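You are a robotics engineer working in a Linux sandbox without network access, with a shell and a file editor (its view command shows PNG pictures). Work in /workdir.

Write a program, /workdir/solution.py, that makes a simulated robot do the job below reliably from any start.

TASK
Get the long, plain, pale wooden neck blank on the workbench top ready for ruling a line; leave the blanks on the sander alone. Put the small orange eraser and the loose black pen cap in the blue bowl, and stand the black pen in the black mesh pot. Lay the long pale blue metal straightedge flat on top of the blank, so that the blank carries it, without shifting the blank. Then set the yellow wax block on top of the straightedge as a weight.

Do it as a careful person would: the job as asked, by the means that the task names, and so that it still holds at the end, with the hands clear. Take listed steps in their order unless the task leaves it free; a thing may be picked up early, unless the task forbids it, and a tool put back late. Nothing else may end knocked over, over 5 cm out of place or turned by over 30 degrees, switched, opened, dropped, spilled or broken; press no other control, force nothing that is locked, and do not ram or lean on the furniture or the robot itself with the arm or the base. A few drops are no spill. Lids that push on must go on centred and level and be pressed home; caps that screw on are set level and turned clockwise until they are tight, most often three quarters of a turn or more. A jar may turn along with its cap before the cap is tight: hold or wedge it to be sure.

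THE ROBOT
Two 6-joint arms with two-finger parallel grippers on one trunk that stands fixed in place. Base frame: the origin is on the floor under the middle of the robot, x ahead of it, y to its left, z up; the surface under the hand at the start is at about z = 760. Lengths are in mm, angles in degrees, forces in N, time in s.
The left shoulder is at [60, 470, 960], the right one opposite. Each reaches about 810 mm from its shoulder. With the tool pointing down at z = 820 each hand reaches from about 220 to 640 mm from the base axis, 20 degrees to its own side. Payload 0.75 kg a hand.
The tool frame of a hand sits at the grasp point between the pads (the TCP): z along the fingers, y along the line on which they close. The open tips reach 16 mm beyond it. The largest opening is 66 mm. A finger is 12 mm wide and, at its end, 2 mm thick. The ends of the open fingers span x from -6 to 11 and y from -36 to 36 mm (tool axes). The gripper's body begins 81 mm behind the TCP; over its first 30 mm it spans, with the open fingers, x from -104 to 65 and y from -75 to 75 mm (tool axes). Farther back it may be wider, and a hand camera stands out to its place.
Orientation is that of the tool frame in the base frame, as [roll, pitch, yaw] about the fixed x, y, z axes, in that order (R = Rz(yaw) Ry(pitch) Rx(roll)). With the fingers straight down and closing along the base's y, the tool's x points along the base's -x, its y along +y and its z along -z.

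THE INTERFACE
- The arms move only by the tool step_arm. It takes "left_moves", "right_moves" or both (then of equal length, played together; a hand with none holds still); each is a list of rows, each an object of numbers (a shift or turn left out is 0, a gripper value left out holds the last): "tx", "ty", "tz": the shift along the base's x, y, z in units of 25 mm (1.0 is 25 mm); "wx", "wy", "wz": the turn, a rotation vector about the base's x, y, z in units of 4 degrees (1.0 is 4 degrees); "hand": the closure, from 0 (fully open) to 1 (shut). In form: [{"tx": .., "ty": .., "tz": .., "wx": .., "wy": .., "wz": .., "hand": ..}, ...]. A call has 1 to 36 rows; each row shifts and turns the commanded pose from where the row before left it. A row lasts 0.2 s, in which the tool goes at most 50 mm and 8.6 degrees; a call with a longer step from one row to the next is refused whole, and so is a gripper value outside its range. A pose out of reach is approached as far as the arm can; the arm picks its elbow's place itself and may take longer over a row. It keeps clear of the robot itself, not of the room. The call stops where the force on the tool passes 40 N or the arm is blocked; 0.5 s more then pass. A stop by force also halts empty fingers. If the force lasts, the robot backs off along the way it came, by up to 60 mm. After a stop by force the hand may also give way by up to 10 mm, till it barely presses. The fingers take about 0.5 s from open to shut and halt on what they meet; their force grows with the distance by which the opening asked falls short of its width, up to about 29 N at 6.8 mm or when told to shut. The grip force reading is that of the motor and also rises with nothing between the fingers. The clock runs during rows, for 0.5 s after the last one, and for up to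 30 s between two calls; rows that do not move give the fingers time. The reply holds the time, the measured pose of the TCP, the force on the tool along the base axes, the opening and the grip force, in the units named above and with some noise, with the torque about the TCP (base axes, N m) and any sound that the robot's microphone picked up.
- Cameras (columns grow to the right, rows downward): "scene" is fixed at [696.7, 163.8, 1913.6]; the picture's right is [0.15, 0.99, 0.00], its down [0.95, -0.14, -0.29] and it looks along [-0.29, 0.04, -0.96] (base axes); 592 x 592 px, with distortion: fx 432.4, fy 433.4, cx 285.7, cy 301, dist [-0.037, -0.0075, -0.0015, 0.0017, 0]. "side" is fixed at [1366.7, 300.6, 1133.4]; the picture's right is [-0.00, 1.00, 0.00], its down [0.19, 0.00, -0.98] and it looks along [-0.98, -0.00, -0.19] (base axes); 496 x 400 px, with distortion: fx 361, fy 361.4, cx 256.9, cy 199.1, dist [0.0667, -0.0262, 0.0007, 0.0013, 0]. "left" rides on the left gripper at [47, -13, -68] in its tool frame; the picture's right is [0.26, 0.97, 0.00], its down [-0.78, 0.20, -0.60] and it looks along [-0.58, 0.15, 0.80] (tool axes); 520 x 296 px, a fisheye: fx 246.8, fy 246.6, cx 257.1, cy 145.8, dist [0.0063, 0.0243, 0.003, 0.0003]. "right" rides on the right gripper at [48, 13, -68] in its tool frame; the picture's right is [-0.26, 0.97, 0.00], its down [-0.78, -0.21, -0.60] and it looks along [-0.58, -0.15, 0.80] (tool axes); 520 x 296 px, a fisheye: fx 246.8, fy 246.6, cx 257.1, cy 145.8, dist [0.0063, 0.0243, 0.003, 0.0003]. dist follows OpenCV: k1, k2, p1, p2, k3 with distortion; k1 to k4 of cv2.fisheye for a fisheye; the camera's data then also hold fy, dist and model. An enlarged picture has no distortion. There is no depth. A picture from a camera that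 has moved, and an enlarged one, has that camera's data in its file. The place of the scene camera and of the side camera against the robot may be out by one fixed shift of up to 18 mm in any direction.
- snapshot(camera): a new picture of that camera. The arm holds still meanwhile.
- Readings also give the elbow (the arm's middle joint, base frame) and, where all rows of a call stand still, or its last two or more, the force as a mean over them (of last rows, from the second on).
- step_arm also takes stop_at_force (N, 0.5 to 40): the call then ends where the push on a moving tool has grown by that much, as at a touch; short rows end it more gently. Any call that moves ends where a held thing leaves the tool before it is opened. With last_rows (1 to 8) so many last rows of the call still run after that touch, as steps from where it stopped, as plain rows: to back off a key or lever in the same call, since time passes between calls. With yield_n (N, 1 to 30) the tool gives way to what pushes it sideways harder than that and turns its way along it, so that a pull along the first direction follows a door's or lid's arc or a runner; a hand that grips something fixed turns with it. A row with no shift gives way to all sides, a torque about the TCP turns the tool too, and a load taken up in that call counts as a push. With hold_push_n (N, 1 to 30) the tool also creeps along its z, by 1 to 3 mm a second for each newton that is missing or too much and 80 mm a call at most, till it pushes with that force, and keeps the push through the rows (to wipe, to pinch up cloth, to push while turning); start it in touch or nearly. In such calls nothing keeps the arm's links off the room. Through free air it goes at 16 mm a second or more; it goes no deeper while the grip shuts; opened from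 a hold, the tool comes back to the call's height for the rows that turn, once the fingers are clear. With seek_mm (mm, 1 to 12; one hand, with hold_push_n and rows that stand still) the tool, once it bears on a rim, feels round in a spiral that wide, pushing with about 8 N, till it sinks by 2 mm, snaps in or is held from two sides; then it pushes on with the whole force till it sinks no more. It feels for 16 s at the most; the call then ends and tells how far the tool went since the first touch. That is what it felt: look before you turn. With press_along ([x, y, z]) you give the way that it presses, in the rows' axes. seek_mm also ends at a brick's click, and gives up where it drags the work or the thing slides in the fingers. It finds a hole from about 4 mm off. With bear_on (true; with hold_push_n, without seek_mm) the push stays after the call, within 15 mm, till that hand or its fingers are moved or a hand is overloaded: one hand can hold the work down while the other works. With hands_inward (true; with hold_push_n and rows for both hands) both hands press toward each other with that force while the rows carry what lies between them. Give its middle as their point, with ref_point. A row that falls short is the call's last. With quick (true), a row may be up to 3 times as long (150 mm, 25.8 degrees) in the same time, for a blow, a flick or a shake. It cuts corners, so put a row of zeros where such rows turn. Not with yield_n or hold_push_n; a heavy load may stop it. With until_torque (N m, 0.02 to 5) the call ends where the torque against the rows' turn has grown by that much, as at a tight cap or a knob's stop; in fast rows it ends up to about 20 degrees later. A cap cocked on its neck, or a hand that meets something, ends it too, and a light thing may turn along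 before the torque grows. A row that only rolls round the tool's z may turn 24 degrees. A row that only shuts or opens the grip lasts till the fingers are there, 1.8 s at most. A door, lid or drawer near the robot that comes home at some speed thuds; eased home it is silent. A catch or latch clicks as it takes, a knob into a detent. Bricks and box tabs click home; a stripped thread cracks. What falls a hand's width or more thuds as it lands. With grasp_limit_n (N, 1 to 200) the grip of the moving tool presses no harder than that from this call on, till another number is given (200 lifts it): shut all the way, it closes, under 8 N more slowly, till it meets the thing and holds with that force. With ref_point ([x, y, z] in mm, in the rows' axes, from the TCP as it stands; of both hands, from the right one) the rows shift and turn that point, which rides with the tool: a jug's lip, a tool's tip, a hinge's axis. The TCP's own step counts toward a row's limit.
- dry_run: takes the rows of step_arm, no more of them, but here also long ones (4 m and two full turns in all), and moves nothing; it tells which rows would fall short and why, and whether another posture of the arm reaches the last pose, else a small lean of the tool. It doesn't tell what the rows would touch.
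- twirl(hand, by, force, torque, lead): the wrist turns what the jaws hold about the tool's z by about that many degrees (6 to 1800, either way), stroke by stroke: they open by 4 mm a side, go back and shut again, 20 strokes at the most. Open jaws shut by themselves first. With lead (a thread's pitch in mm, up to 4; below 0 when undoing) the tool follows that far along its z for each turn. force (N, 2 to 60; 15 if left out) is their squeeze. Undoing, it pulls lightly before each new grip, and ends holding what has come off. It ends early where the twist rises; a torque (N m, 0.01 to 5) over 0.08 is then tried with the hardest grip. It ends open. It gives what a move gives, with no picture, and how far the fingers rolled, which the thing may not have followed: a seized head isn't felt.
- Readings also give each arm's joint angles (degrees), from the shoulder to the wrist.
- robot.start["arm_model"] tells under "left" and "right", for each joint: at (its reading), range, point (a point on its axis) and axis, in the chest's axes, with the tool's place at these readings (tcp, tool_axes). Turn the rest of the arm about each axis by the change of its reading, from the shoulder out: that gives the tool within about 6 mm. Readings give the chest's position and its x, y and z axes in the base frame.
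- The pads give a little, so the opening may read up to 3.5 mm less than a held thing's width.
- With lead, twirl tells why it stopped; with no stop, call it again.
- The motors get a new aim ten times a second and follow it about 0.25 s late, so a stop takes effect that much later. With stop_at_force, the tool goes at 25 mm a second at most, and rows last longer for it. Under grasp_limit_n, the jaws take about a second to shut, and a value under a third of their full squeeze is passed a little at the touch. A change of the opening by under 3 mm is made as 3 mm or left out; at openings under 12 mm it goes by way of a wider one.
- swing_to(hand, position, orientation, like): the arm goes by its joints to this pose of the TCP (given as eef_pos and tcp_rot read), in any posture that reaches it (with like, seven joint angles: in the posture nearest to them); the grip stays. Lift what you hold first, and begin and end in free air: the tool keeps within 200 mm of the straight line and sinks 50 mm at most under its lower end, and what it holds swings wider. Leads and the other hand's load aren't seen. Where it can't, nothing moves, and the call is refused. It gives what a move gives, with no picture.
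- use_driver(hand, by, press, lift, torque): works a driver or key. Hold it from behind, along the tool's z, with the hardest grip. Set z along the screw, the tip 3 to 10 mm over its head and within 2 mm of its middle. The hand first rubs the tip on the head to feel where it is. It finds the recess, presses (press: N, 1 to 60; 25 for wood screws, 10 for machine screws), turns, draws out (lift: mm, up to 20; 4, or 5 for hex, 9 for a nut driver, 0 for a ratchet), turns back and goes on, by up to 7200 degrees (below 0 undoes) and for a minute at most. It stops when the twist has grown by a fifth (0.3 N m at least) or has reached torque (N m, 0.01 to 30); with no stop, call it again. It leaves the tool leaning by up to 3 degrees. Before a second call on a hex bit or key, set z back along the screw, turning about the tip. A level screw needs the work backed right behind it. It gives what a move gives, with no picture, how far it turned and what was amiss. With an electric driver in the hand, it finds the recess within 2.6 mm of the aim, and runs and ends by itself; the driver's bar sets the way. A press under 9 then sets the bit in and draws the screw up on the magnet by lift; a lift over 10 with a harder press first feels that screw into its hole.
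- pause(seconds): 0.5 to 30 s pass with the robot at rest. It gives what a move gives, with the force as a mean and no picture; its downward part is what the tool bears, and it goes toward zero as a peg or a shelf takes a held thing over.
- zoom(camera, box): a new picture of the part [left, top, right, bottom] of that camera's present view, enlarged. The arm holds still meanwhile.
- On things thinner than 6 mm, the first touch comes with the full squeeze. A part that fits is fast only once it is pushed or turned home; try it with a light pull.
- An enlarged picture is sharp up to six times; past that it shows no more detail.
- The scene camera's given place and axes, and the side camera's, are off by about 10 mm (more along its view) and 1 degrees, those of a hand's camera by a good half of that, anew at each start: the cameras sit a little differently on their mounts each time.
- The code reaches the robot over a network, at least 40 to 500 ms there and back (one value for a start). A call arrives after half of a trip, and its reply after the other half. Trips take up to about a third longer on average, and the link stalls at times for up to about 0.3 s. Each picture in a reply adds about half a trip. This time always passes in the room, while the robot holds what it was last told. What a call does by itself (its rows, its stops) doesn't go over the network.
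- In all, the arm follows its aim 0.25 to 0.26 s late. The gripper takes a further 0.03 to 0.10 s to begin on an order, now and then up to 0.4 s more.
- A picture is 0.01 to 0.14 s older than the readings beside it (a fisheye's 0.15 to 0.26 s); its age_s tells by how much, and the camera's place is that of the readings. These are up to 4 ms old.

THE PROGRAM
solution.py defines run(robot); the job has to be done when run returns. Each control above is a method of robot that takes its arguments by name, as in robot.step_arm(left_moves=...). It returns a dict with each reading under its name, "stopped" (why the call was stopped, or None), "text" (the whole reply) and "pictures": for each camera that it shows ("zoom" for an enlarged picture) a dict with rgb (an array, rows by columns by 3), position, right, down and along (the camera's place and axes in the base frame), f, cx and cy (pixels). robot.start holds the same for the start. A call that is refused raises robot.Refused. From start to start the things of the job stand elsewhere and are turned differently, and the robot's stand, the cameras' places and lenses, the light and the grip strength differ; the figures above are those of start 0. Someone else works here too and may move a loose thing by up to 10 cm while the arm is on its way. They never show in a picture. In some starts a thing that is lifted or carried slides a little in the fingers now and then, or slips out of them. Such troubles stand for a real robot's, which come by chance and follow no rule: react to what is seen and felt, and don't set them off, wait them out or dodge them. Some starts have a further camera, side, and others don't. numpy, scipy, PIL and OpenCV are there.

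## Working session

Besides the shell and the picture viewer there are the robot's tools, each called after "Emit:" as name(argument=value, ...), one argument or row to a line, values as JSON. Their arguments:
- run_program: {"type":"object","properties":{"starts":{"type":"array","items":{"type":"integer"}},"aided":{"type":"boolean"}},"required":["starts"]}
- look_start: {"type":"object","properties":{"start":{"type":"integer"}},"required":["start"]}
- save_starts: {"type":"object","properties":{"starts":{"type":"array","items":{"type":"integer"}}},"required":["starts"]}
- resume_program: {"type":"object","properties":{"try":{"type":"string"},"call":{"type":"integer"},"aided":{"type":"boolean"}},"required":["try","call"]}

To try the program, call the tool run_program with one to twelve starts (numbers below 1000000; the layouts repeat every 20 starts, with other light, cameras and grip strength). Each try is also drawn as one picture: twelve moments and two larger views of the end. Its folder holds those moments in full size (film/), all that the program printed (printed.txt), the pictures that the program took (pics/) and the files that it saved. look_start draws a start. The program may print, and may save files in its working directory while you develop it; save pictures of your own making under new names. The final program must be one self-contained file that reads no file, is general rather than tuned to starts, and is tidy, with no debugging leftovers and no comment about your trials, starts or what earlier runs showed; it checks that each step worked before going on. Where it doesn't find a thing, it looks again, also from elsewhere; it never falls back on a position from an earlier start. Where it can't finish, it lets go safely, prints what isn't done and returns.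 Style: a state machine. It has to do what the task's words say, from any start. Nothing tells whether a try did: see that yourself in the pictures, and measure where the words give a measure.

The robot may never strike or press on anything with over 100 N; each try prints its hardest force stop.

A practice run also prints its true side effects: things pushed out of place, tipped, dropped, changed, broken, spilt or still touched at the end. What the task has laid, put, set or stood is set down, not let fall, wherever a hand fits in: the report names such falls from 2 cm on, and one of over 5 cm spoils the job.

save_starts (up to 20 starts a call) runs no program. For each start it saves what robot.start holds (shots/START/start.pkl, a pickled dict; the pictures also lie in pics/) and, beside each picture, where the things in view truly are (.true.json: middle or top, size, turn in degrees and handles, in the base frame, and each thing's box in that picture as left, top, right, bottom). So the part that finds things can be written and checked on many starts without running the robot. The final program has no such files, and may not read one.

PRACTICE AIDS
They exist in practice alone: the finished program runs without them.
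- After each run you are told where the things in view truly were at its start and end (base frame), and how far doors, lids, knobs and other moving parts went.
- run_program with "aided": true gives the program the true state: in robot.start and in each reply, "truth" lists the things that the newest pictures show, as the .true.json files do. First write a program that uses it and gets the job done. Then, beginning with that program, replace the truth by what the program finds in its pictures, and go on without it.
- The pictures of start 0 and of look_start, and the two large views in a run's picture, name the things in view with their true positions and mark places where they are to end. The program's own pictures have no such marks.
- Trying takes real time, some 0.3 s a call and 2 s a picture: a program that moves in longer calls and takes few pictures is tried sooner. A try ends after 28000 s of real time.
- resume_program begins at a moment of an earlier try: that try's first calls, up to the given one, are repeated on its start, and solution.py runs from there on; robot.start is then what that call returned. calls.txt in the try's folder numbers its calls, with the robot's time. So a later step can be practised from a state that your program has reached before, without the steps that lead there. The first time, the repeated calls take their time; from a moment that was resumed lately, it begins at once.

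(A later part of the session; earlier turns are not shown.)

View /workdir/view/scene4.png

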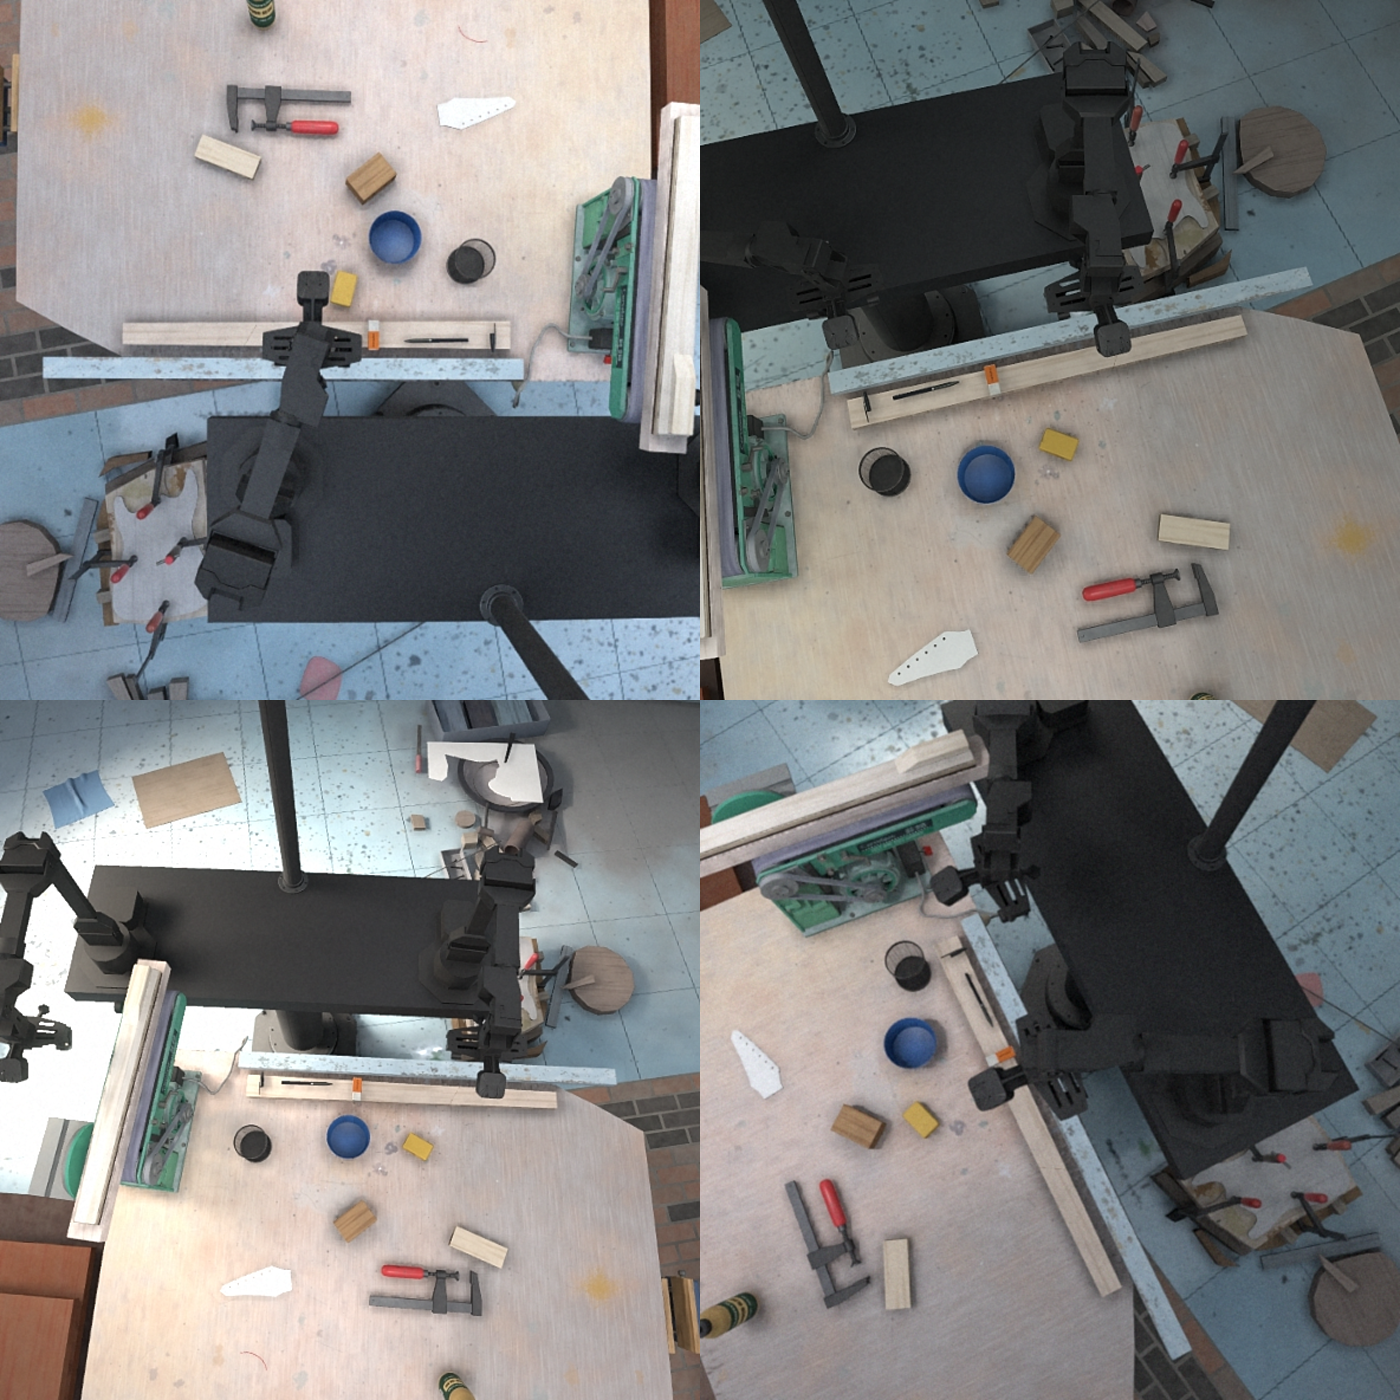

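View /workdir/view/scene8.png

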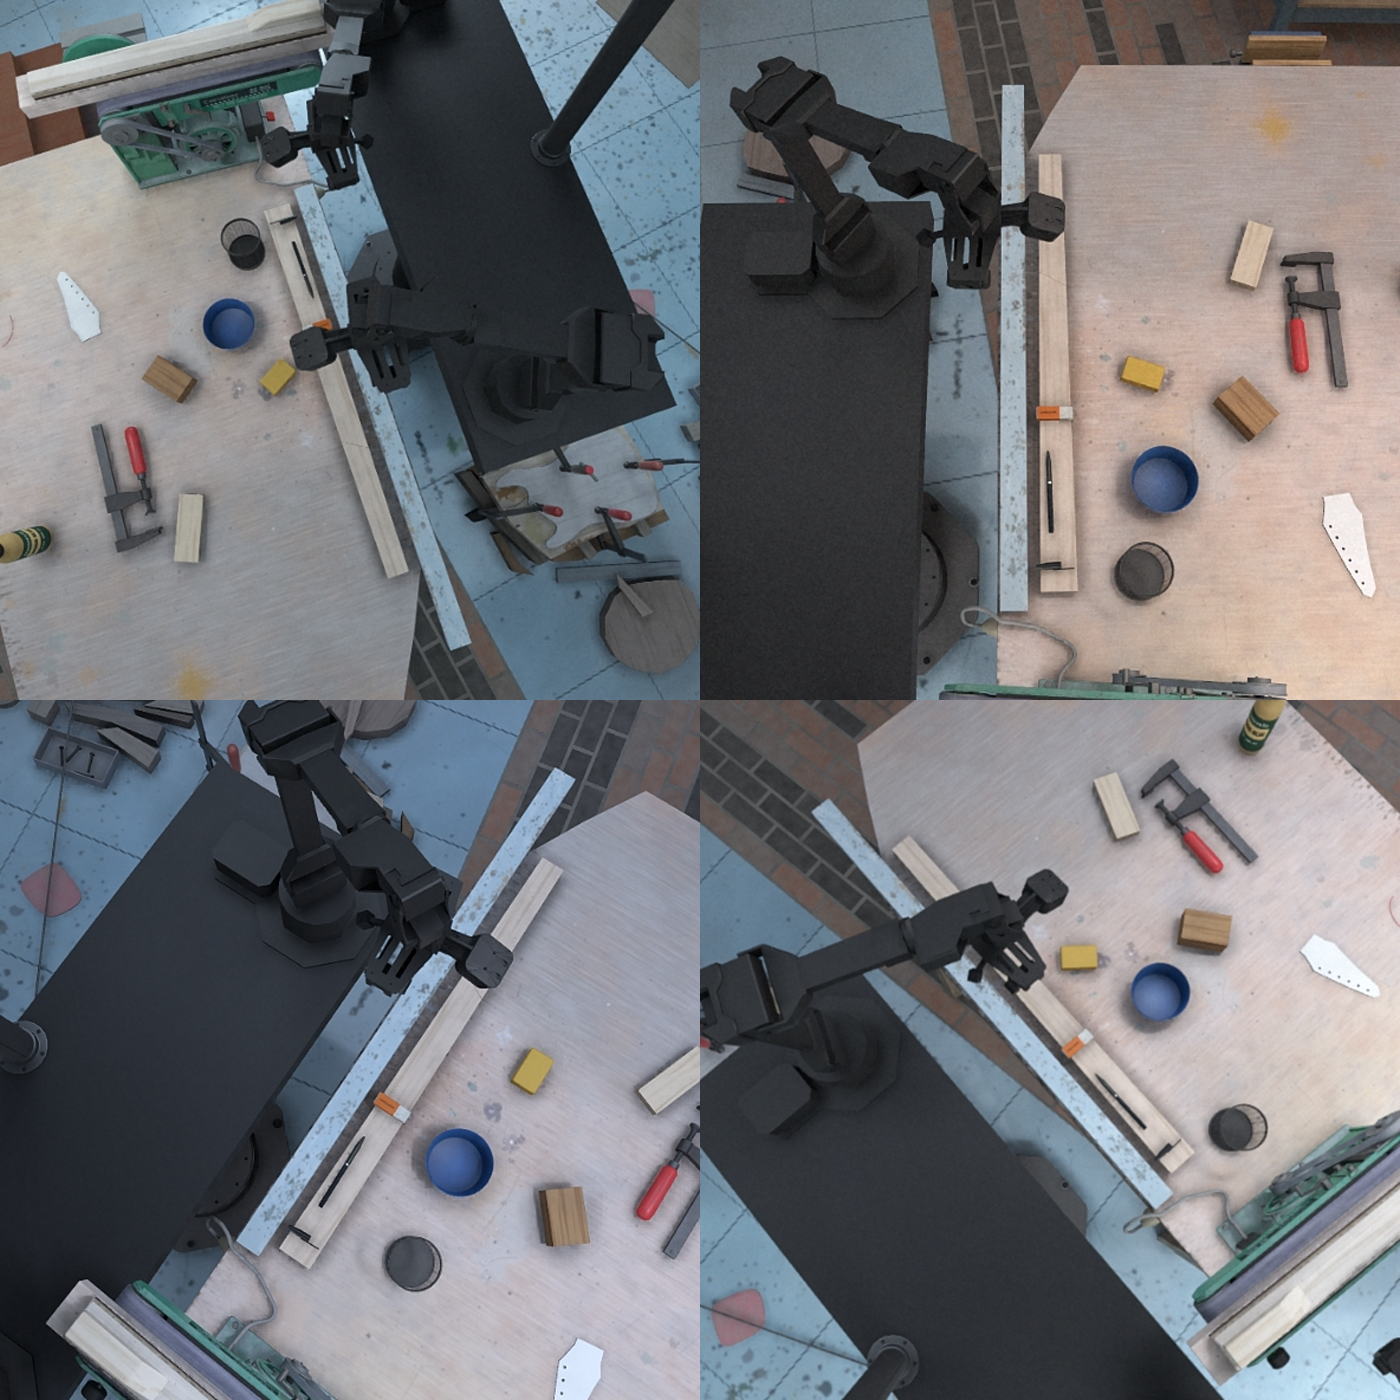

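```bash
cd /workdir; python3 -c "
import json,pickle,numpy as np
np.set_printoptions(precision=2,suppress=True,linewidth=200)
for i in range(20):
    s=pickle.load(open(f'shots/{i}/start.pkl','rb'))
    p=s['pictures']
    print(i,s['left_eef_pos'],s['left_tcp_rot'],s['right_eef_pos'],s['right_tcp_rot'],s['chest position'],s['arm_model']['left']['point'][1],s['left_finger_gap'])
    for c in p:
        q=p[c]
        print('    ',c,q['rgb'].shape[:2],q['position'],q['along'],q['f'],q['model'], q['dist'])
"
```

```text
0 [348.8, 366.9, 1066.3] [179.9, -0.4, 180.0] [289.9, -15.7, 1042.7] [-179.3, -0.3, 179.7] [-0.0, -0.0, 959.9] [60.0, 470.0, 0.0] 65.9
     scene (592, 592) [ 696.7  163.8 1913.6] [-0.29  0.04 -0.96] 432.4 radial [-0.04 -0.01 -0.    0.    0.  ]
     right (296, 520) [ 242.9   -1.5 1111.1] [ 0.57 -0.17 -0.8 ] 246.8 fisheye [0.01 0.02 0.   0.  ]
     left (296, 520) [ 300.8  355.1 1134.3] [ 0.57  0.15 -0.81] 246.8 fisheye [0.01 0.02 0.   0.  ]
     side (400, 496) [1366.7  300.6 1133.4] [-0.98 -0.   -0.19] 361.0 radial [ 0.07 -0.03  0.    0.    0.  ]
1 [309.9, 353.5, 1095.2] [179.8, -0.4, 179.9] [290.3, -1.0, 1042.2] [-179.2, -0.2, 179.8] [0.1, 0.1, 960.0] [60.0, 470.0, 0.0] 65.9
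     scene (592, 592) [ 692.6  457.2 1908.3] [-0.37 -0.14 -0.92] 474.0 radial [-0.04 -0.01 -0.    0.    0.  ]
     right (296, 520) [ 243.5   12.  1111. ] [ 0.57 -0.17 -0.8 ] 246.8 fisheye [0.01 0.02 0.   0.  ]
     left (296, 520) [ 264.1  340.5 1162.7] [ 0.57  0.15 -0.81] 246.8 fisheye [0.01 0.02 0.   0.  ]
     side (400, 496) [ 959.1 -314.6 1359. ] [-0.68  0.51 -0.53] 467.3 radial [ 0.07 -0.03  0.    0.    0.  ]
2 [299.4, 352.5, 1087.5] [179.9, -0.4, 179.9] [395.8, -470.0, 1036.8] [180.0, -0.4, -179.9] [-0.2, -0.0, 959.9] [60.0, 470.0, 0.0] 66.0
     scene (592, 592) [ 587.7  479.9 2081.7] [-0.28 -0.09 -0.96] 543.7 radial [-0.04 -0.01 -0.    0.    0.  ]
     right (296, 520) [ 349.2 -458.2 1105.7] [ 0.57 -0.15 -0.81] 246.8 fisheye [0.01 0.02 0.   0.  ]
     left (296, 520) [ 253.7  340.4 1154.8] [ 0.57  0.15 -0.81] 246.8 fisheye [0.01 0.02 0.   0.  ]
     side (400, 496) [ 469.7 1383.2 1141.6] [-0.15 -0.94 -0.31] 436.6 radial [ 0.07 -0.03  0.    0.    0.  ]
3 [306.4, 328.8, 1144.1] [179.7, -0.4, 180.0] [396.2, -470.0, 1036.6] [-179.9, -0.5, -179.8] [-0.0, -0.0, 959.9] [60.0, 470.0, 0.0] 66.0
     scene (592, 592) [ 440.4  126.2 2107.5] [-0.11  0.09 -0.99] 633.6 radial [-0.04 -0.01 -0.    0.    0.  ]
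     right (296, 520) [ 349.6 -457.9 1105.1] [ 0.57 -0.15 -0.81] 246.8 fisheye [0.01 0.02 0.   0.  ]
     left (296, 520) [ 260.1  316.1 1211.9] [ 0.57  0.16 -0.81] 246.8 fisheye [0.01 0.02 0.   0.  ]
     side (400, 496) [ 259.9 1291.9 1348.3] [ 0.05 -0.85 -0.52] 350.5 radial [ 0.07 -0.03  0.    0.    0.  ]
4 [314.5, 383.3, 1073.9] [179.8, -0.3, 179.9] [396.3, -470.1, 1037.0] [179.9, -0.4, 179.7] [0.0, -0.2, 960.0] [60.0, 470.0, 0.0] 66.1
     scene (592, 592) [ 299.4  381.7 2133.7] [ 0.01 -0.01 -1.  ] 537.7 radial [-0.04 -0.01 -0.    0.    0.  ]
     right (296, 520) [ 348.3 -457.2 1105.8] [ 0.57 -0.15 -0.81] 246.8 fisheye [0.01 0.02 0.   0.  ]
     left (296, 520) [ 266.6  369.3 1141.4] [ 0.57  0.16 -0.81] 246.8 fisheye [0.01 0.02 0.   0.  ]
     side (400, 496) [1354.3  656.2 1303.1] [-0.93 -0.19 -0.32] 435.9 radial [ 0.07 -0.03  0.    0.    0.  ]
5 [391.0, 386.7, 1083.4] [179.9, -0.6, 179.9] [289.6, -10.3, 1042.7] [-179.4, -0.5, -179.9] [-0.0, -0.2, 959.9] [60.0, 470.0, 0.0] 65.9
     scene (592, 592) [ 787.5  193.  2241.2] [-0.28  0.07 -0.96] 630.0 radial [-0.04 -0.01 -0.    0.    0.  ]
     right (296, 520) [ 242.9    3.9 1111.2] [ 0.57 -0.16 -0.81] 246.8 fisheye [0.01 0.02 0.   0.  ]
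     left (296, 520) [ 343.2  375.  1151.2] [ 0.57  0.15 -0.81] 246.8 fisheye [0.01 0.02 0.   0.  ]
     side (400, 496) [ 869.5 1601.2 1255.7] [-0.38 -0.89 -0.27] 537.4 radial [ 0.07 -0.03  0.    0.    0.  ]
6 [385.5, 443.1, 1076.3] [180.0, -0.6, 179.9] [396.2, -469.4, 1037.1] [179.9, -0.4, 179.9] [-0.3, -0.0, 960.1] [60.0, 470.0, 0.0] 66.0
     scene (592, 592) [ 717.2  162.8 2054.1] [-0.31 -0.01 -0.95] 419.2 radial [-0.04 -0.01 -0.    0.    0.  ]
     right (296, 520) [ 348.9 -456.6 1105.6] [ 0.57 -0.15 -0.81] 246.8 fisheye [0.01 0.02 0.   0.  ]
     left (296, 520) [ 338.3  429.7 1144.2] [ 0.57  0.15 -0.81] 246.8 fisheye [0.01 0.02 0.   0.  ]
     side (400, 496) [1400.2  148.2 1410.7] [-0.9   0.01 -0.43] 333.5 radial [ 0.07 -0.03  0.    0.    0.  ]
7 [350.2, 325.8, 1128.4] [179.8, -0.4, 179.9] [289.8, -1.2, 1041.9] [-179.3, -0.5, -179.9] [-0.0, 0.1, 960.0] [60.0, 470.0, 0.0] 66.0
     scene (592, 592) [ 439.4  432.5 1957.9] [-0.07 -0.15 -0.99] 471.1 radial [-0.04 -0.01 -0.    0.    0.  ]
     right (296, 520) [ 242.6   11.6 1110.6] [ 0.57 -0.16 -0.81] 246.8 fisheye [0.01 0.02 0.   0.  ]
     left (296, 520) [ 304.2  312.8 1195.9] [ 0.57  0.16 -0.81] 246.8 fisheye [0.01 0.02 0.   0.  ]
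     side (400, 496) [ 909.9 1139.9 1296.4] [-0.59 -0.7  -0.4 ] 472.0 radial [ 0.07 -0.03  0.    0.    0.  ]
8 [336.9, 347.7, 1155.3] [179.9, -0.2, 179.9] [288.3, 9.0, 1045.1] [-179.6, -0.3, -179.7] [-0.0, 0.1, 960.0] [60.1, 470.0, 0.0] 66.0
     scene (592, 592) [ 441.6  472.5 1961.8] [-0.05 -0.16 -0.99] 471.9 radial [-0.04 -0.01 -0.    0.    0.  ]
     right (296, 520) [ 240.5   22.3 1113.6] [ 0.57 -0.16 -0.8 ] 246.8 fisheye [0.01 0.02 0.   0.  ]
     left (296, 520) [ 288.3  334.4 1222.6] [ 0.57  0.15 -0.81] 246.8 fisheye [0.01 0.02 0.   0.  ]
     side (400, 496) [ -14.  1243.1 1281. ] [ 0.33 -0.82 -0.46] 404.1 radial [ 0.07 -0.03  0.    0.    0.  ]
9 [282.7, 309.0, 1157.4] [179.7, -0.2, -180.0] [395.9, -471.1, 1036.8] [-179.8, -0.5, -179.9] [-0.0, -0.1, 959.9] [60.0, 470.0, 0.0] 66.1
     scene (592, 592) [ 361.  -161.8 2051.3] [ 0.    0.35 -0.94] 657.9 radial [-0.04 -0.01 -0.    0.    0.  ]
     right (296, 520) [ 349.5 -458.4 1105.6] [ 0.57 -0.15 -0.81] 246.8 fisheye [0.01 0.02 0.   0.  ]
     left (296, 520) [ 236.   296.9 1225.2] [ 0.57  0.16 -0.8 ] 246.8 fisheye [0.01 0.02 0.   0.  ]
     side (400, 496) [1048.8 1034.7 1400.9] [-0.67 -0.58 -0.46] 438.4 radial [ 0.07 -0.03  0.    0.    0.  ]
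10 [265.9, 366.2, 1174.0] [179.8, -0.3, -180.0] [396.3, -471.1, 1037.0] [-179.9, -0.4, 179.9] [0.0, 0.1, 960.1] [60.0, 470.0, 0.0] 65.9
     scene (592, 592) [ 371.    43.5 2119.5] [-0.13  0.18 -0.97] 677.9 radial [-0.04 -0.01 -0.    0.    0.  ]
     right (296, 520) [ 349.4 -458.5 1105.5] [ 0.57 -0.16 -0.81] 246.8 fisheye [0.01 0.02 0.   0.  ]
     left (296, 520) [ 219.7  354.  1241.6] [ 0.57  0.16 -0.81] 246.8 fisheye [0.01 0.02 0.   0.  ]
     side (400, 496) [1202.6 -449.3 1174.1] [-0.87  0.45 -0.19] 369.4 radial [ 0.07 -0.03  0.    0.    0.  ]
11 [349.2, 347.6, 1085.5] [179.8, -0.5, -180.0] [395.8, -470.7, 1036.9] [-179.9, -0.5, 179.9] [-0.0, 0.1, 959.9] [60.0, 470.0, 0.0] 66.1
     scene (592, 592) [ 188.9   87.3 2095.8] [ 0.09  0.1  -0.99] 593.1 radial [-0.04 -0.01 -0.    0.    0.  ]
     right (296, 520) [ 349.1 -458.7 1105.7] [ 0.57 -0.15 -0.81] 246.8 fisheye [0.01 0.02 0.   0.  ]
     left (296, 520) [ 303.6  334.7 1153. ] [ 0.57  0.15 -0.81] 246.8 fisheye [0.01 0.02 0.   0.  ]
     side (400, 496) [1220.6 -398.6 1406.7] [-0.8   0.38 -0.45] 383.7 radial [ 0.07 -0.03  0.    0.    0.  ]
12 [346.9, 461.8, 1089.0] [179.9, -0.4, 180.0] [395.9, -470.6, 1036.4] [-179.9, -0.6, -179.9] [0.1, 0.0, 960.0] [60.0, 470.0, 0.0] 66.0
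     scene (592, 592) [ 148.1  -85.3 2052.1] [ 0.18  0.16 -0.97] 509.9 radial [-0.04 -0.01 -0.    0.    0.  ]
     right (296, 520) [ 348.6 -457.3 1105.4] [ 0.57 -0.15 -0.81] 246.8 fisheye [0.01 0.02 0.   0.  ]
     left (296, 520) [ 298.6  448.7 1156.5] [ 0.57  0.16 -0.81] 246.8 fisheye [0.01 0.02 0.   0.  ]
     side (400, 496) [ 823.3 1245.4 1184. ] [-0.5  -0.81 -0.3 ] 492.9 radial [ 0.07 -0.03  0.    0.    0.  ]
13 [274.6, 346.8, 1166.1] [179.9, -0.4, 179.9] [395.8, -469.1, 1036.3] [179.9, -0.5, -179.9] [-0.0, 0.0, 960.0] [60.0, 470.0, 0.0] 66.0
     scene (592, 592) [ 575.  -115.2 2044.8] [-0.22  0.25 -0.94] 723.1 radial [-0.04 -0.01 -0.    0.    0.  ]
     right (296, 520) [ 349.5 -456.2 1105.3] [ 0.57 -0.15 -0.81] 246.8 fisheye [0.01 0.02 0.   0.  ]
     left (296, 520) [ 226.8  335.9 1233.6] [ 0.57  0.15 -0.81] 246.8 fisheye [0.01 0.02 0.   0.  ]
     side (400, 496) [1284.7 1341.5 1284.7] [-0.69 -0.67 -0.26] 537.4 radial [ 0.07 -0.03  0.    0.    0.  ]
14 [308.6, 337.2, 1107.2] [179.8, -0.5, 179.8] [395.9, -469.2, 1037.2] [179.9, -0.4, 179.9] [-0.1, 0.1, 960.0] [60.0, 470.0, 0.0] 66.0
     scene (592, 592) [ 778.1  252.  2038.8] [-0.36 -0.07 -0.93] 425.0 radial [-0.04 -0.01 -0.    0.    0.  ]
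     right (296, 520) [ 349.5 -456.  1106.1] [ 0.57 -0.15 -0.81] 246.8 fisheye [0.01 0.02 0.   0.  ]
     left (296, 520) [ 261.   326.  1174.5] [ 0.57  0.15 -0.81] 246.8 fisheye [0.01 0.02 0.   0.  ]
     side (400, 496) [1370.9 -236.2 1248.6] [-0.92  0.27 -0.27] 351.5 radial [ 0.07 -0.03  0.    0.    0.  ]
15 [330.7, 385.9, 1114.7] [179.8, -0.5, 179.9] [289.8, -7.4, 1041.9] [-179.3, -0.3, 179.7] [0.0, -0.2, 960.1] [60.0, 470.0, 0.0] 66.0
     scene (592, 592) [ 490.6   45.4 1895.8] [-0.19  0.15 -0.97] 525.3 radial [-0.04 -0.01 -0.    0.    0.  ]
     right (296, 520) [ 243.6    6.1 1110.6] [ 0.57 -0.16 -0.8 ] 246.8 fisheye [0.01 0.02 0.   0.  ]
     left (296, 520) [ 284.6  374.  1182.5] [ 0.57  0.16 -0.81] 246.8 fisheye [0.01 0.02 0.   0.  ]
     side (400, 496) [1241.2   75.4 1297.7] [-0.89  0.22 -0.41] 419.0 radial [ 0.07 -0.03  0.    0.    0.  ]
16 [390.4, 402.1, 1110.7] [180.0, -0.4, -179.9] [396.0, -469.3, 1036.3] [180.0, -0.5, 179.9] [-0.0, -0.0, 960.1] [60.0, 470.0, 0.0] 66.0
     scene (592, 592) [ 372.5 -137.4 2059.1] [-0.01  0.34 -0.94] 653.3 radial [-0.04 -0.01 -0.    0.    0.  ]
     right (296, 520) [ 349.7 -456.1 1105.2] [ 0.57 -0.15 -0.81] 246.8 fisheye [0.01 0.02 0.   0.  ]
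     left (296, 520) [ 342.7  390.7 1178.4] [ 0.57  0.16 -0.81] 246.8 fisheye [0.01 0.02 0.   0.  ]
     side (400, 496) [ 255.  1272.4 1399.1] [ 0.07 -0.82 -0.56] 341.9 radial [ 0.07 -0.03  0.    0.    0.  ]
17 [340.3, 434.6, 1139.6] [180.0, -0.5, -180.0] [396.1, -471.3, 1036.6] [-179.8, -0.5, 179.8] [0.1, 0.0, 960.0] [60.0, 470.0, 0.0] 66.0
     scene (592, 592) [ 747.7  111.5 2041. ] [-0.34  0.02 -0.94] 423.0 radial [-0.04 -0.01 -0.    0.    0.  ]
     right (296, 520) [ 349.6 -457.3 1105.4] [ 0.57 -0.16 -0.81] 246.8 fisheye [0.01 0.02 0.   0.  ]
     left (296, 520) [ 292.4  422.8 1207.3] [ 0.57  0.15 -0.81] 246.8 fisheye [0.01 0.02 0.   0.  ]
     side (400, 496) [1198.1  902.4 1323.1] [-0.8  -0.47 -0.36] 399.6 radial [ 0.07 -0.03  0.    0.    0.  ]
18 [329.2, 321.8, 1096.3] [179.8, -0.5, -180.0] [395.8, -469.4, 1036.2] [180.0, -0.6, 179.9] [0.2, 0.0, 959.9] [60.0, 470.0, 0.0] 66.1
     scene (592, 592) [ 553.2  -75.7 2058.4] [-0.21  0.23 -0.95] 716.2 radial [-0.04 -0.01 -0.    0.    0.  ]
     right (296, 520) [ 349.3 -457.8 1104.5] [ 0.57 -0.15 -0.81] 246.8 fisheye [0.01 0.02 0.   0.  ]
     left (296, 520) [ 283.3  308.6 1163.9] [ 0.57  0.16 -0.81] 246.8 fisheye [0.01 0.02 0.   0.  ]
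     side (400, 496) [ 643.7 1277.9 1274.3] [-0.31 -0.85 -0.43] 408.7 radial [ 0.07 -0.03  0.    0.    0.  ]
19 [361.0, 452.4, 1072.5] [-180.0, -0.6, 179.9] [395.9, -469.0, 1036.8] [179.8, -0.4, -179.8] [-0.1, -0.1, 959.9] [60.0, 470.0, 0.0] 66.0
     scene (592, 592) [ 235.7  182.4 2110.3] [ 0.05  0.08 -0.99] 546.4 radial [-0.04 -0.01 -0.    0.    0.  ]
     right (296, 520) [ 348.6 -457.5 1105.7] [ 0.57 -0.15 -0.81] 246.8 fisheye [0.01 0.02 0.   0.  ]
     left (296, 520) [ 315.2  439.4 1140.5] [ 0.57  0.15 -0.81] 246.8 fisheye [0.01 0.02 0.   0.  ]
     side (400, 496) [ 942.9 1143.9 1270.8] [-0.61 -0.7  -0.37] 446.9 radial [ 0.07 -0.03  0.    0.    0.  ]
```

```bash
cd /workdir; python3 -c "
import cv2, numpy as np
ims=[cv2.resize(cv2.imread(f'shots/{i}/pics/000_side.png'),(794,640),interpolation=cv2.INTER_CUBIC) for i in [2,3,8,12]]
cv2.imwrite(f'view/side.png',np.vstack([np.hstack(ims[:2]),np.hstack(ims[2:])]))
ims=[cv2.resize(cv2.imread(f'shots/{i}/pics/000_left.png'),(780,444),interpolation=cv2.INTER_CUBIC) for i in [0,2,3,9,10,13]]
cv2.imwrite(f'view/left.png',np.vstack([np.hstack(ims[:2]),np.hstack(ims[2:4]),np.hstack(ims[4:])]))
"
```

```text
(no output)
```

View /workdir/view/side.png

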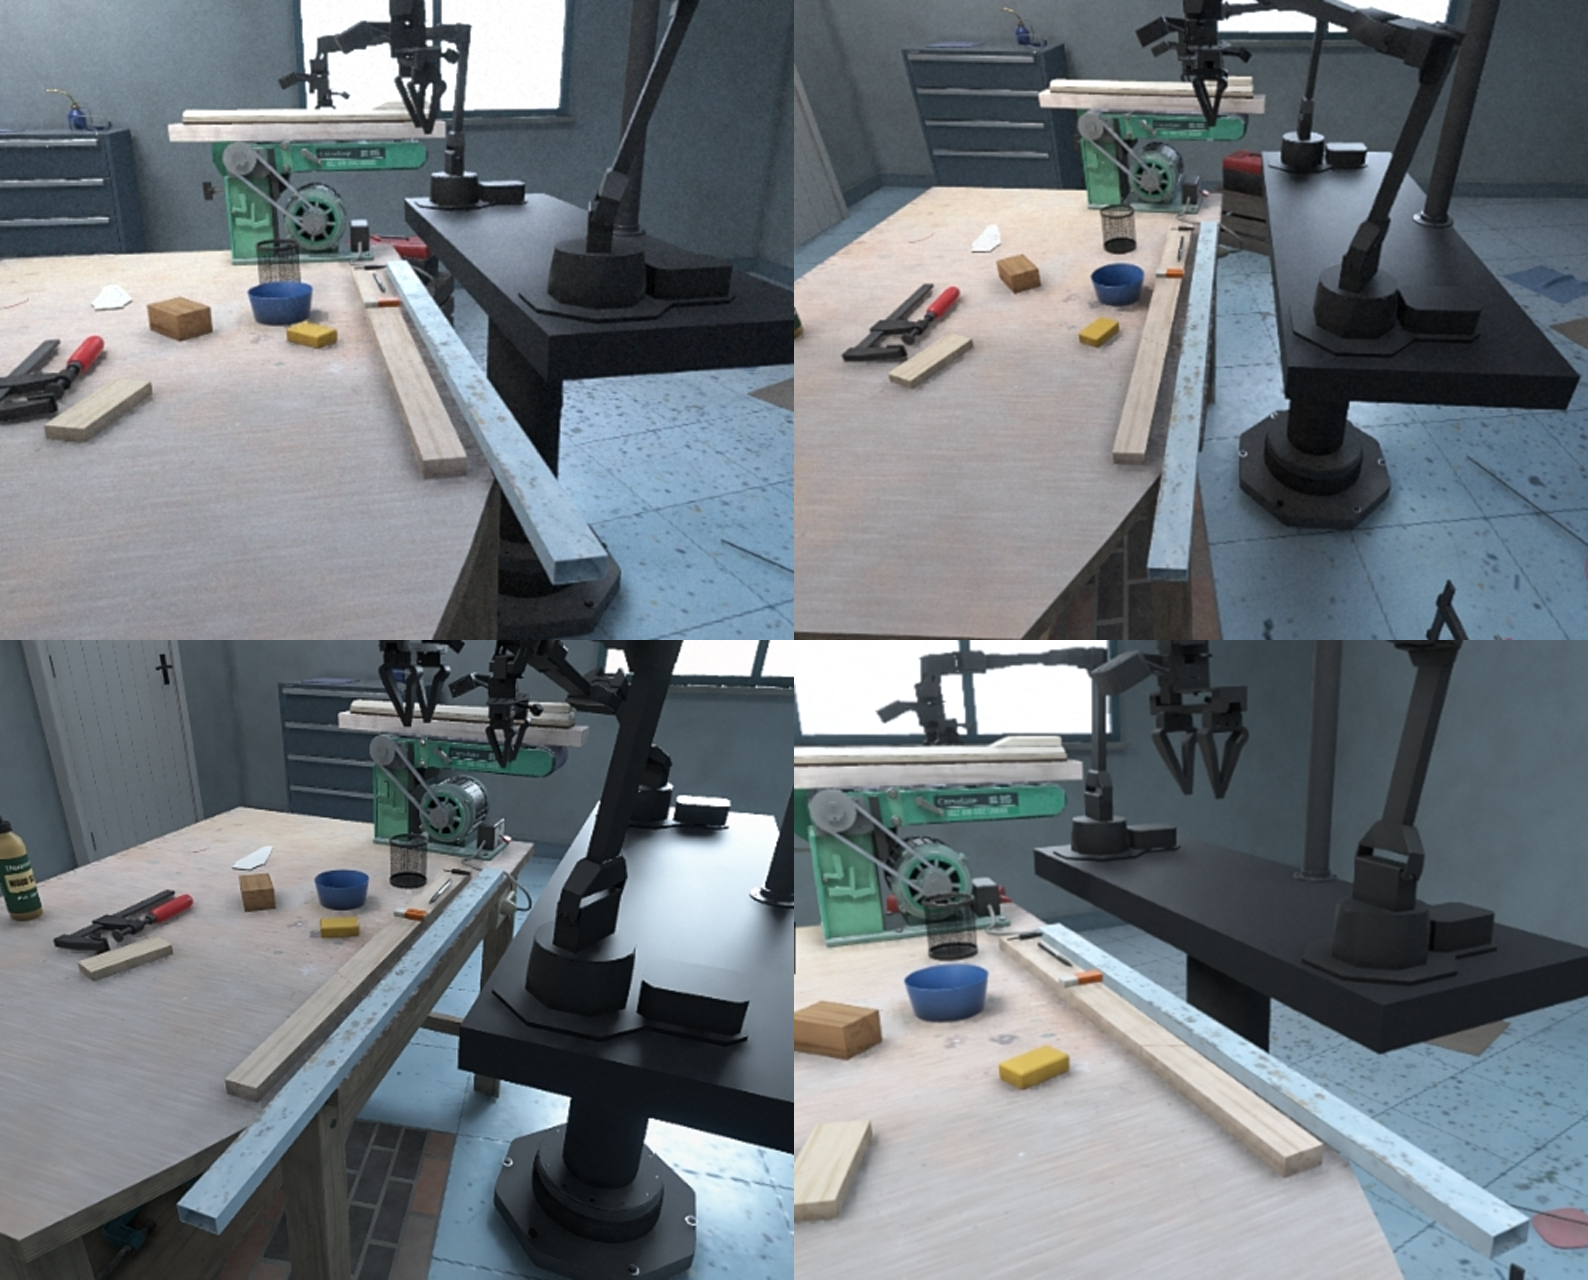

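View /workdir/view/left.png

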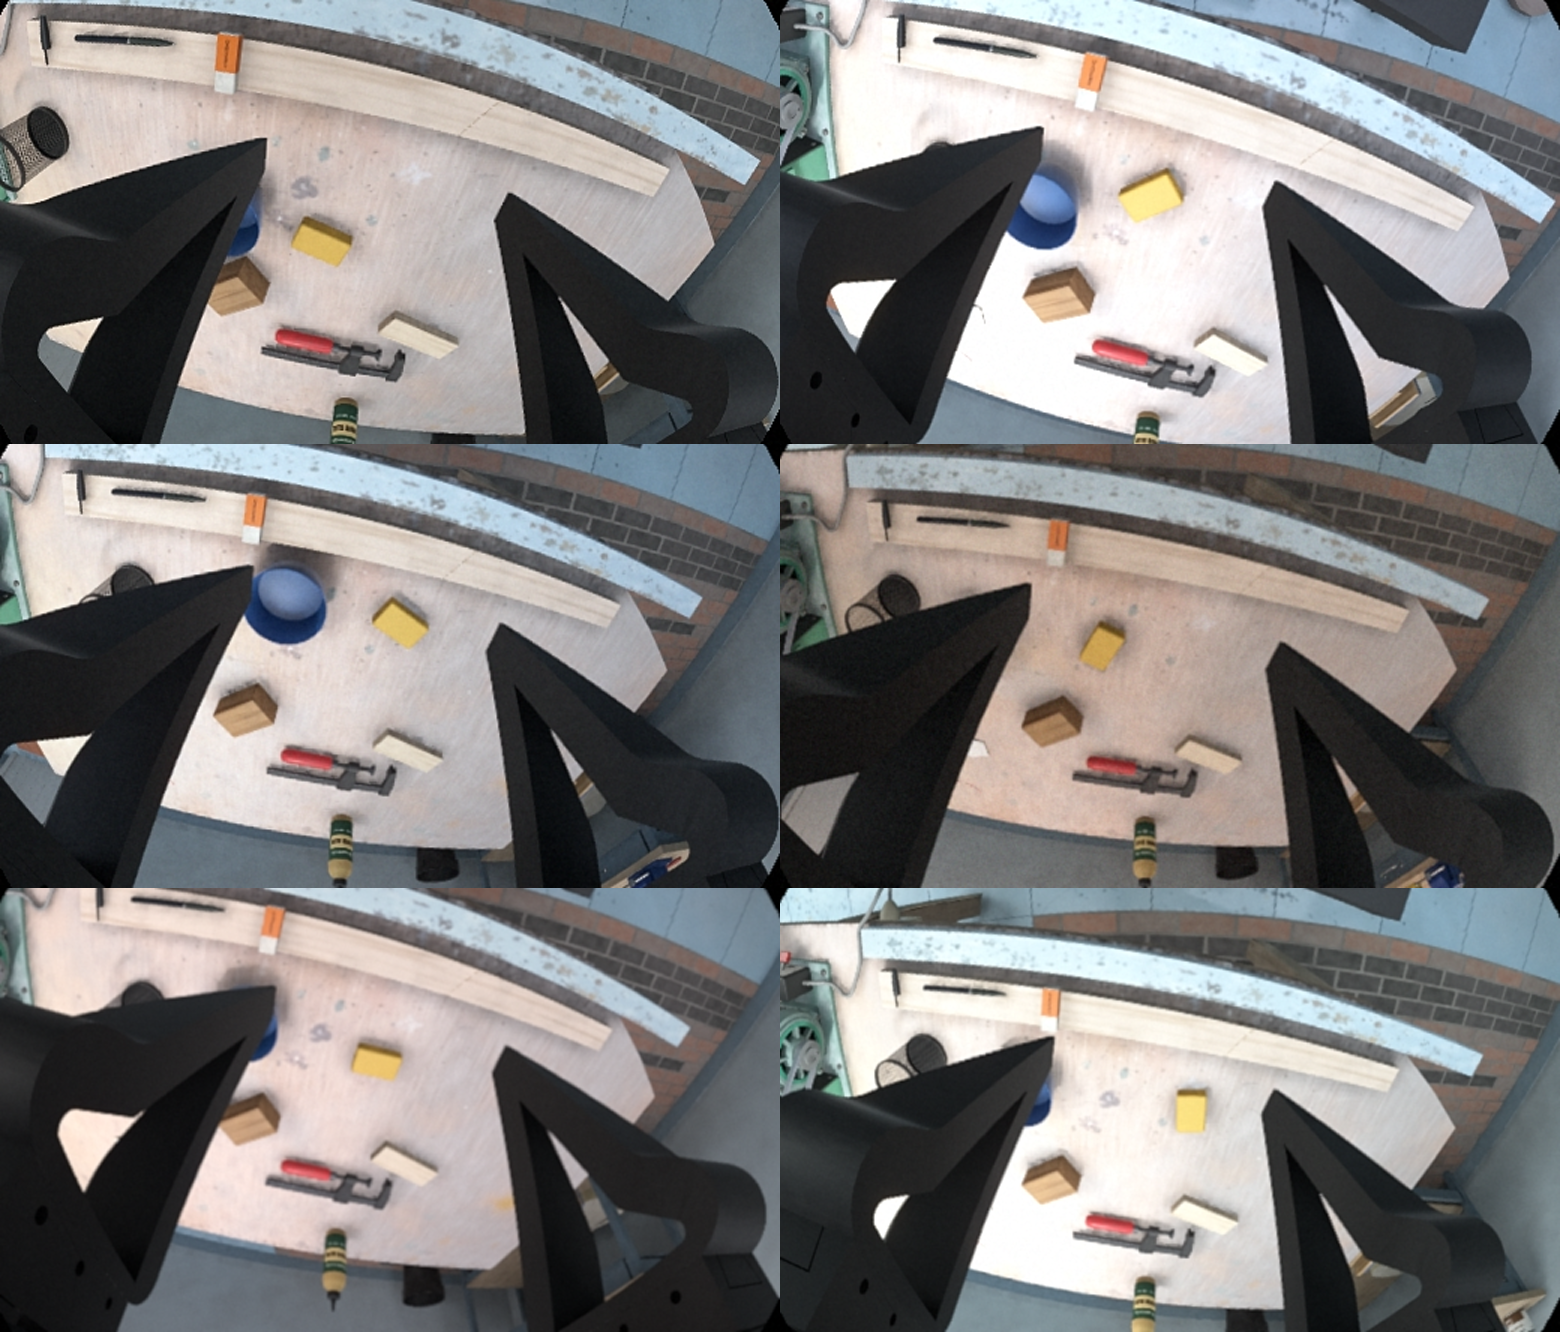

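```bash
mkdir -p /workdir/dev; cd /workdir/dev; cat > camlib.py <<'EOF'
import numpy as np, cv2, json, pickle
from scipy.spatial.transform import Rotation as Rot
from scipy.optimize import least_squares
np.set_printoptions(precision=2,suppress=True,linewidth=200)
class Cam:
    def __init__(s,p):
        s.pos=np.array(p['position'],float)
        R=np.array([p['right'],p['down'],p['along']],float).T
        u,_,vt=np.linalg.svd(R); s.R=u@vt
        s.fx=p['f']; s.fy=p.get('fy',p['f']); s.cx=p['cx']; s.cy=p['cy']
        s.dist=np.array(p.get('dist',[0]*5),float); s.model=p.get('model','radial'); s.rgb=p.get('rgb')
    def copy(s):
        c=Cam.__new__(Cam); c.__dict__.update(s.__dict__); return c
    def moved(s,x):
        c=s.copy(); c.pos=s.pos+x[:3]; c.R=Rot.from_rotvec(np.radians(x[3:6])).as_matrix()@s.R; return c
    def proj(s,P):
        q=(np.asarray(P,float)-s.pos)@s.R
        if s.model=='fisheye':
            r=np.hypot(q[...,0],q[...,1]); th=np.arctan2(r,q[...,2]); k=s.dist; t2=th*th
            td=th*(1+t2*(k[0]+t2*(k[1]+t2*(k[2]+t2*k[3]))))
            sc=td/np.maximum(r,1e-9); x=q[...,0]*sc; y=q[...,1]*sc
        else:
            a=q[...,0]/q[...,2]; b=q[...,1]/q[...,2]; k=s.dist; r2=a*a+b*b
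            g=1+r2*(k[0]+r2*(k[1]+r2*k[4]))
            x=a*g+2*k[2]*a*b+k[3]*(r2+2*a*a); y=b*g+k[2]*(r2+2*b*b)+2*k[3]*a*b
        return np.stack([x*s.fx+s.cx,y*s.fy+s.cy],-1)
    def ray(s,uv):
        uv=np.asarray(uv,float); x=(uv[...,0]-s.cx)/s.fx; y=(uv[...,1]-s.cy)/s.fy; k=s.dist
        if s.model=='fisheye':
            td=np.hypot(x,y); th=td.copy()
            for _ in range(20):
                t2=th*th; th=td/(1+t2*(k[0]+t2*(k[1]+t2*(k[2]+t2*k[3]))))
            sc=np.sin(th)/np.maximum(td,1e-9); d=np.stack([x*sc,y*sc,np.cos(th)],-1)
        else:
            a,b=x.copy(),y.copy()
            for _ in range(10):
                r2=a*a+b*b; g=1+r2*(k[0]+r2*(k[1]+r2*k[4]))
                a,b=(x-2*k[2]*a*b-k[3]*(r2+2*a*a))/g,(y-k[2]*(r2+2*b*b)-2*k[3]*a*b)/g
            d=np.stack([a,b,np.ones_like(a)],-1); d/=np.linalg.norm(d,axis=-1,keepdims=True)
        return d@s.R.T
    def hit(s,uv,z):
        d=s.ray(uv); t=(z-s.pos[2])/d[...,2]; return s.pos+d*t[...,None]
def box_corners(t):
    c=np.array(t['centre']); s=np.array(t['size'])/2; R=Rot.from_euler('z',t['yaw'],degrees=True).as_matrix()
    g=np.array([[a,b,d] for a in(-1,1) for b in(-1,1) for d in(-1,1)])*s
    return c+g@R.T
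def fit_boxes(cam,things,shape,names=('eraser','wax block','parts bowl','pen pot','long neck blank','straightedge','shaped neck','rough neck blank'),verbose=False):
    T=[t for t in things if t['name'] in names and t.get('tilt',0)==0 and 'box' in t]
    H,W=shape[:2]
    def res(x):
        c=cam.moved(x); out=[]
        for t in T:
            uv=c.proj(box_corners(t)); b=np.r_[uv.min(0),uv.max(0)]; B=np.array(t['box'],float)
            ok=np.array([B[0]>0,B[1]>0,B[2]<W-1,B[3]<H-1])
            out.append((b-B)*ok)
        return np.concatenate(out+[x[:3]/100,x[3:]/20])
    r=least_squares(res,np.zeros(6),loss='soft_l1')
    if verbose:
        for t,e in zip(T,r.fun[:-6].reshape(-1,4)): print('   ',t['name'],t['box'],e)
    return r.x,np.median(np.abs(r.fun[:-6]))
EOF
python3 -c "
from camlib import *
for i in range(3):
    s=pickle.load(open(f'../shots/{i}/start.pkl','rb'))
    for c in ['scene','left']:
        cam=Cam(s['pictures'][c]); th=json.load(open(f'../shots/{i}/pics/000_{c}.true.json'))['things']
        print(i,c,fit_boxes(cam,th,cam.rgb.shape,verbose=True))
"
```

```text
    eraser [280, 303, 292, 327] [0.55 0.   0.18 0.43]
    parts bowl [275, 361, 320, 406] [-5.63 -5.41  5.9   6.47]
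    pen pot [153, 364, 195, 401] [-4.52 -5.3   6.23  4.63]
    straightedge [164, 247, 528, 318] [ 1.45  1.72 -0.52 -0.21]
    long neck blank [177, 279, 478, 345] [ 0.96 -0.73  0.17 -0.52]
    wax block [334, 378, 362, 399] [-1.54 -0.49 -0.17 -0.11]
    shaped neck [16, 229, 69, 511] [-5.22 -0.53 -0.04  2.4 ]
    rough neck blank [12, 223, 78, 528] [ 9.09  2.05 -0.75 -1.69]
0 scene (array([-23.62,  -0.92,   4.95,   0.03,  -1.29,  -0.22]), np.float64(1.202628048028231))
    eraser [140, 19, 163, 64] [ 2.43  1.57 -0.73 -0.08]
    parts bowl [152, 124, 177, 172] [-41.65 -16.11   7.76  -0.  ]
    pen pot [-15, 66, 50, 129] [ 0.   -2.79  0.72  5.32]
    straightedge [-23, -37, 507, 126] [ 0.    0.   -0.78 -1.02]
    long neck blank [0, -10, 447, 134] [0.   0.   0.99 1.72]
    wax block [194, 145, 236, 178] [-1.33 -2.04 -0.13  1.78]
0 left (array([-6.08, -1.86,  0.89, -1.49, -0.08, -0.67]), np.float64(1.0062146971089234))
    eraser [231, 342, 249, 368] [-0.28  0.94 -0.11 -1.72]
    parts bowl [177, 393, 225, 441] [-12.38 -21.22  10.71   1.49]
    pen pot [100, 334, 146, 378] [ -3.64 -17.04  -0.95  -3.78]
    straightedge [134, 285, 531, 438] [ 0.1  11.31 -2.76  0.76]
    long neck blank [129, 309, 454, 443] [-1.7   5.15  1.87  0.19]
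    wax block [271, 399, 302, 434] [-0.02 -6.8   3.98 -5.51]
    shaped neck [-25, 160, 71, 301] [-0.   -5.83 34.34  0.47]
    rough neck blank [-25, 160, 85, 324] [-0.    6.24 29.65  2.67]
1 scene (array([ 451.36,    4.92, -255.07,   -2.01,   26.32,   -0.77]), np.float64(2.716581056872144))
    eraser [148, 40, 168, 79] [ 0.98  0.38 -3.26  0.37]
    parts bowl [134, 116, 175, 169] [-13.16 -15.03   6.84   0.31]
    pen pot [16, 73, 76, 114] [-8.34 -1.93  0.64 20.91]
    straightedge [-4, -6, 491, 118] [ 0.    0.   -0.53  0.34]
    long neck blank [19, 19, 432, 129] [ 3.17 12.22  0.49  0.53]
    wax block [221, 97, 263, 138] [-1.09 -2.27  0.6  -0.96]
1 left (array([-41.32,  -3.44, -18.37,   1.3 ,  -6.5 ,  -2.27]), np.float64(0.9699594421324633))
    eraser [217, 323, 233, 350] [-2.28 -1.62 -0.45 -0.81]
    parts bowl [161, 375, 210, 424] [-10.62 -10.59  10.03   9.3 ]
    pen pot [95, 359, 143, 401] [-8.1  -9.23  5.08  4.46]
    straightedge [110, 265, 519, 405] [ 0.65  0.74  0.3  -0.35]
    long neck blank [108, 292, 443, 414] [ 0.64 -0.16 -0.43  2.04]
    wax block [231, 384, 265, 414] [-2.63 -2.38 -0.75 -0.38]
    rough neck blank [-24, 144, 48, 288] [ -0.     0.51   2.89 129.95]
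    shaped neck [-24, 148, 34, 263] [ -0.    -4.05   3.01 137.41]
2 scene (array([ 35.44,  44.28, -33.93,  -1.28,   1.2 ,   0.73]), np.float64(2.1558487898687133))
    eraser [197, 33, 220, 75] [-1.4   5.56 -1.81  5.85]
    parts bowl [152, 108, 202, 167] [-10.98 -15.18  15.42   0.53]
    pen pot [94, 94, 115, 102] [-22.14  -7.35  16.8   58.31]
    straightedge [33, -24, 516, 149] [ 2.73 -0.   -0.51 -0.01]
    long neck blank [53, 11, 463, 154] [-0.5   0.2   0.27  0.15]
    wax block [226, 112, 270, 148] [ 0.7  -3.3   1.96 -3.5 ]
2 left (array([-86.45, -25.74, -38.71,  -2.05, -10.09,   1.5 ]), np.float64(2.344559634456644))
```

```bash
cd /workdir; cat > solution.py <<'EOF'
import numpy as np, pickle, time
from scipy.spatial.transform import Rotation as Rot
LOG=[]
def keep(tag,r):
    LOG.append((tag,r))
    print('##',tag,{k:v['rgb'].shape for k,v in r.get('pictures',{}).items()})
    print(r['text'])
    return r
def rows(d,w=(0,0,0),step=30,turn=7,hand=None,rest=0):
    d=np.array(d,float); w=np.array(w,float)
    n=int(max(1,np.ceil(np.linalg.norm(d)/step),np.ceil(np.linalg.norm(w)/turn)))
    row=dict(tx=d[0]/25/n,ty=d[1]/25/n,tz=d[2]/25/n,wx=w[0]/4/n,wy=w[1]/4/n,wz=w[2]/4/n)
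    if hand is not None: row['hand']=hand
    return [dict(row) for _ in range(n)]+[{'tx':0.0} for _ in range(rest)]
def run(robot):
    s=keep('start',robot.start)
    try:
        keep('zoomscene',robot.zoom(camera='scene',box=[150,270,320,440]))
        keep('zoomleft',robot.zoom(camera='left',box=[130,60,380,200]))
        keep('right away',robot.step_arm(right_moves=rows([-140,-60,100])))
        p=np.array(s['left_eef_pos'])
        keep('m1',robot.step_arm(left_moves=rows(np.array([398,211,900])-p)))
        keep('m0',robot.step_arm(left_moves=rows([0,0,0],rest=2)))
        keep('m0',robot.step_arm(left_moves=rows([0,0,0],rest=2)))
        keep('snap',robot.snapshot(camera='left'))
        keep('m2',robot.step_arm(left_moves=rows([0,0,-50])))
        keep('m3',robot.step_arm(left_moves=rows([0,0,0],hand=0.5,rest=2)))
        keep('m3',robot.step_arm(left_moves=rows([0,0,0],hand=1.0,rest=2)))
        keep('pause',robot.pause(seconds=0.5))
        keep('zoomleft',robot.zoom(camera='left',box=[0,0,520,296]))
        keep('zoomscene',robot.zoom(camera='scene',box=[0,0,592,592]))
        keep('dry',robot.dry_run(left_moves=rows([0,-300,-60],step=60)))
    finally:
        pickle.dump(LOG,open('log.pkl','wb'))
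EOF
```

```text
(no output)
```

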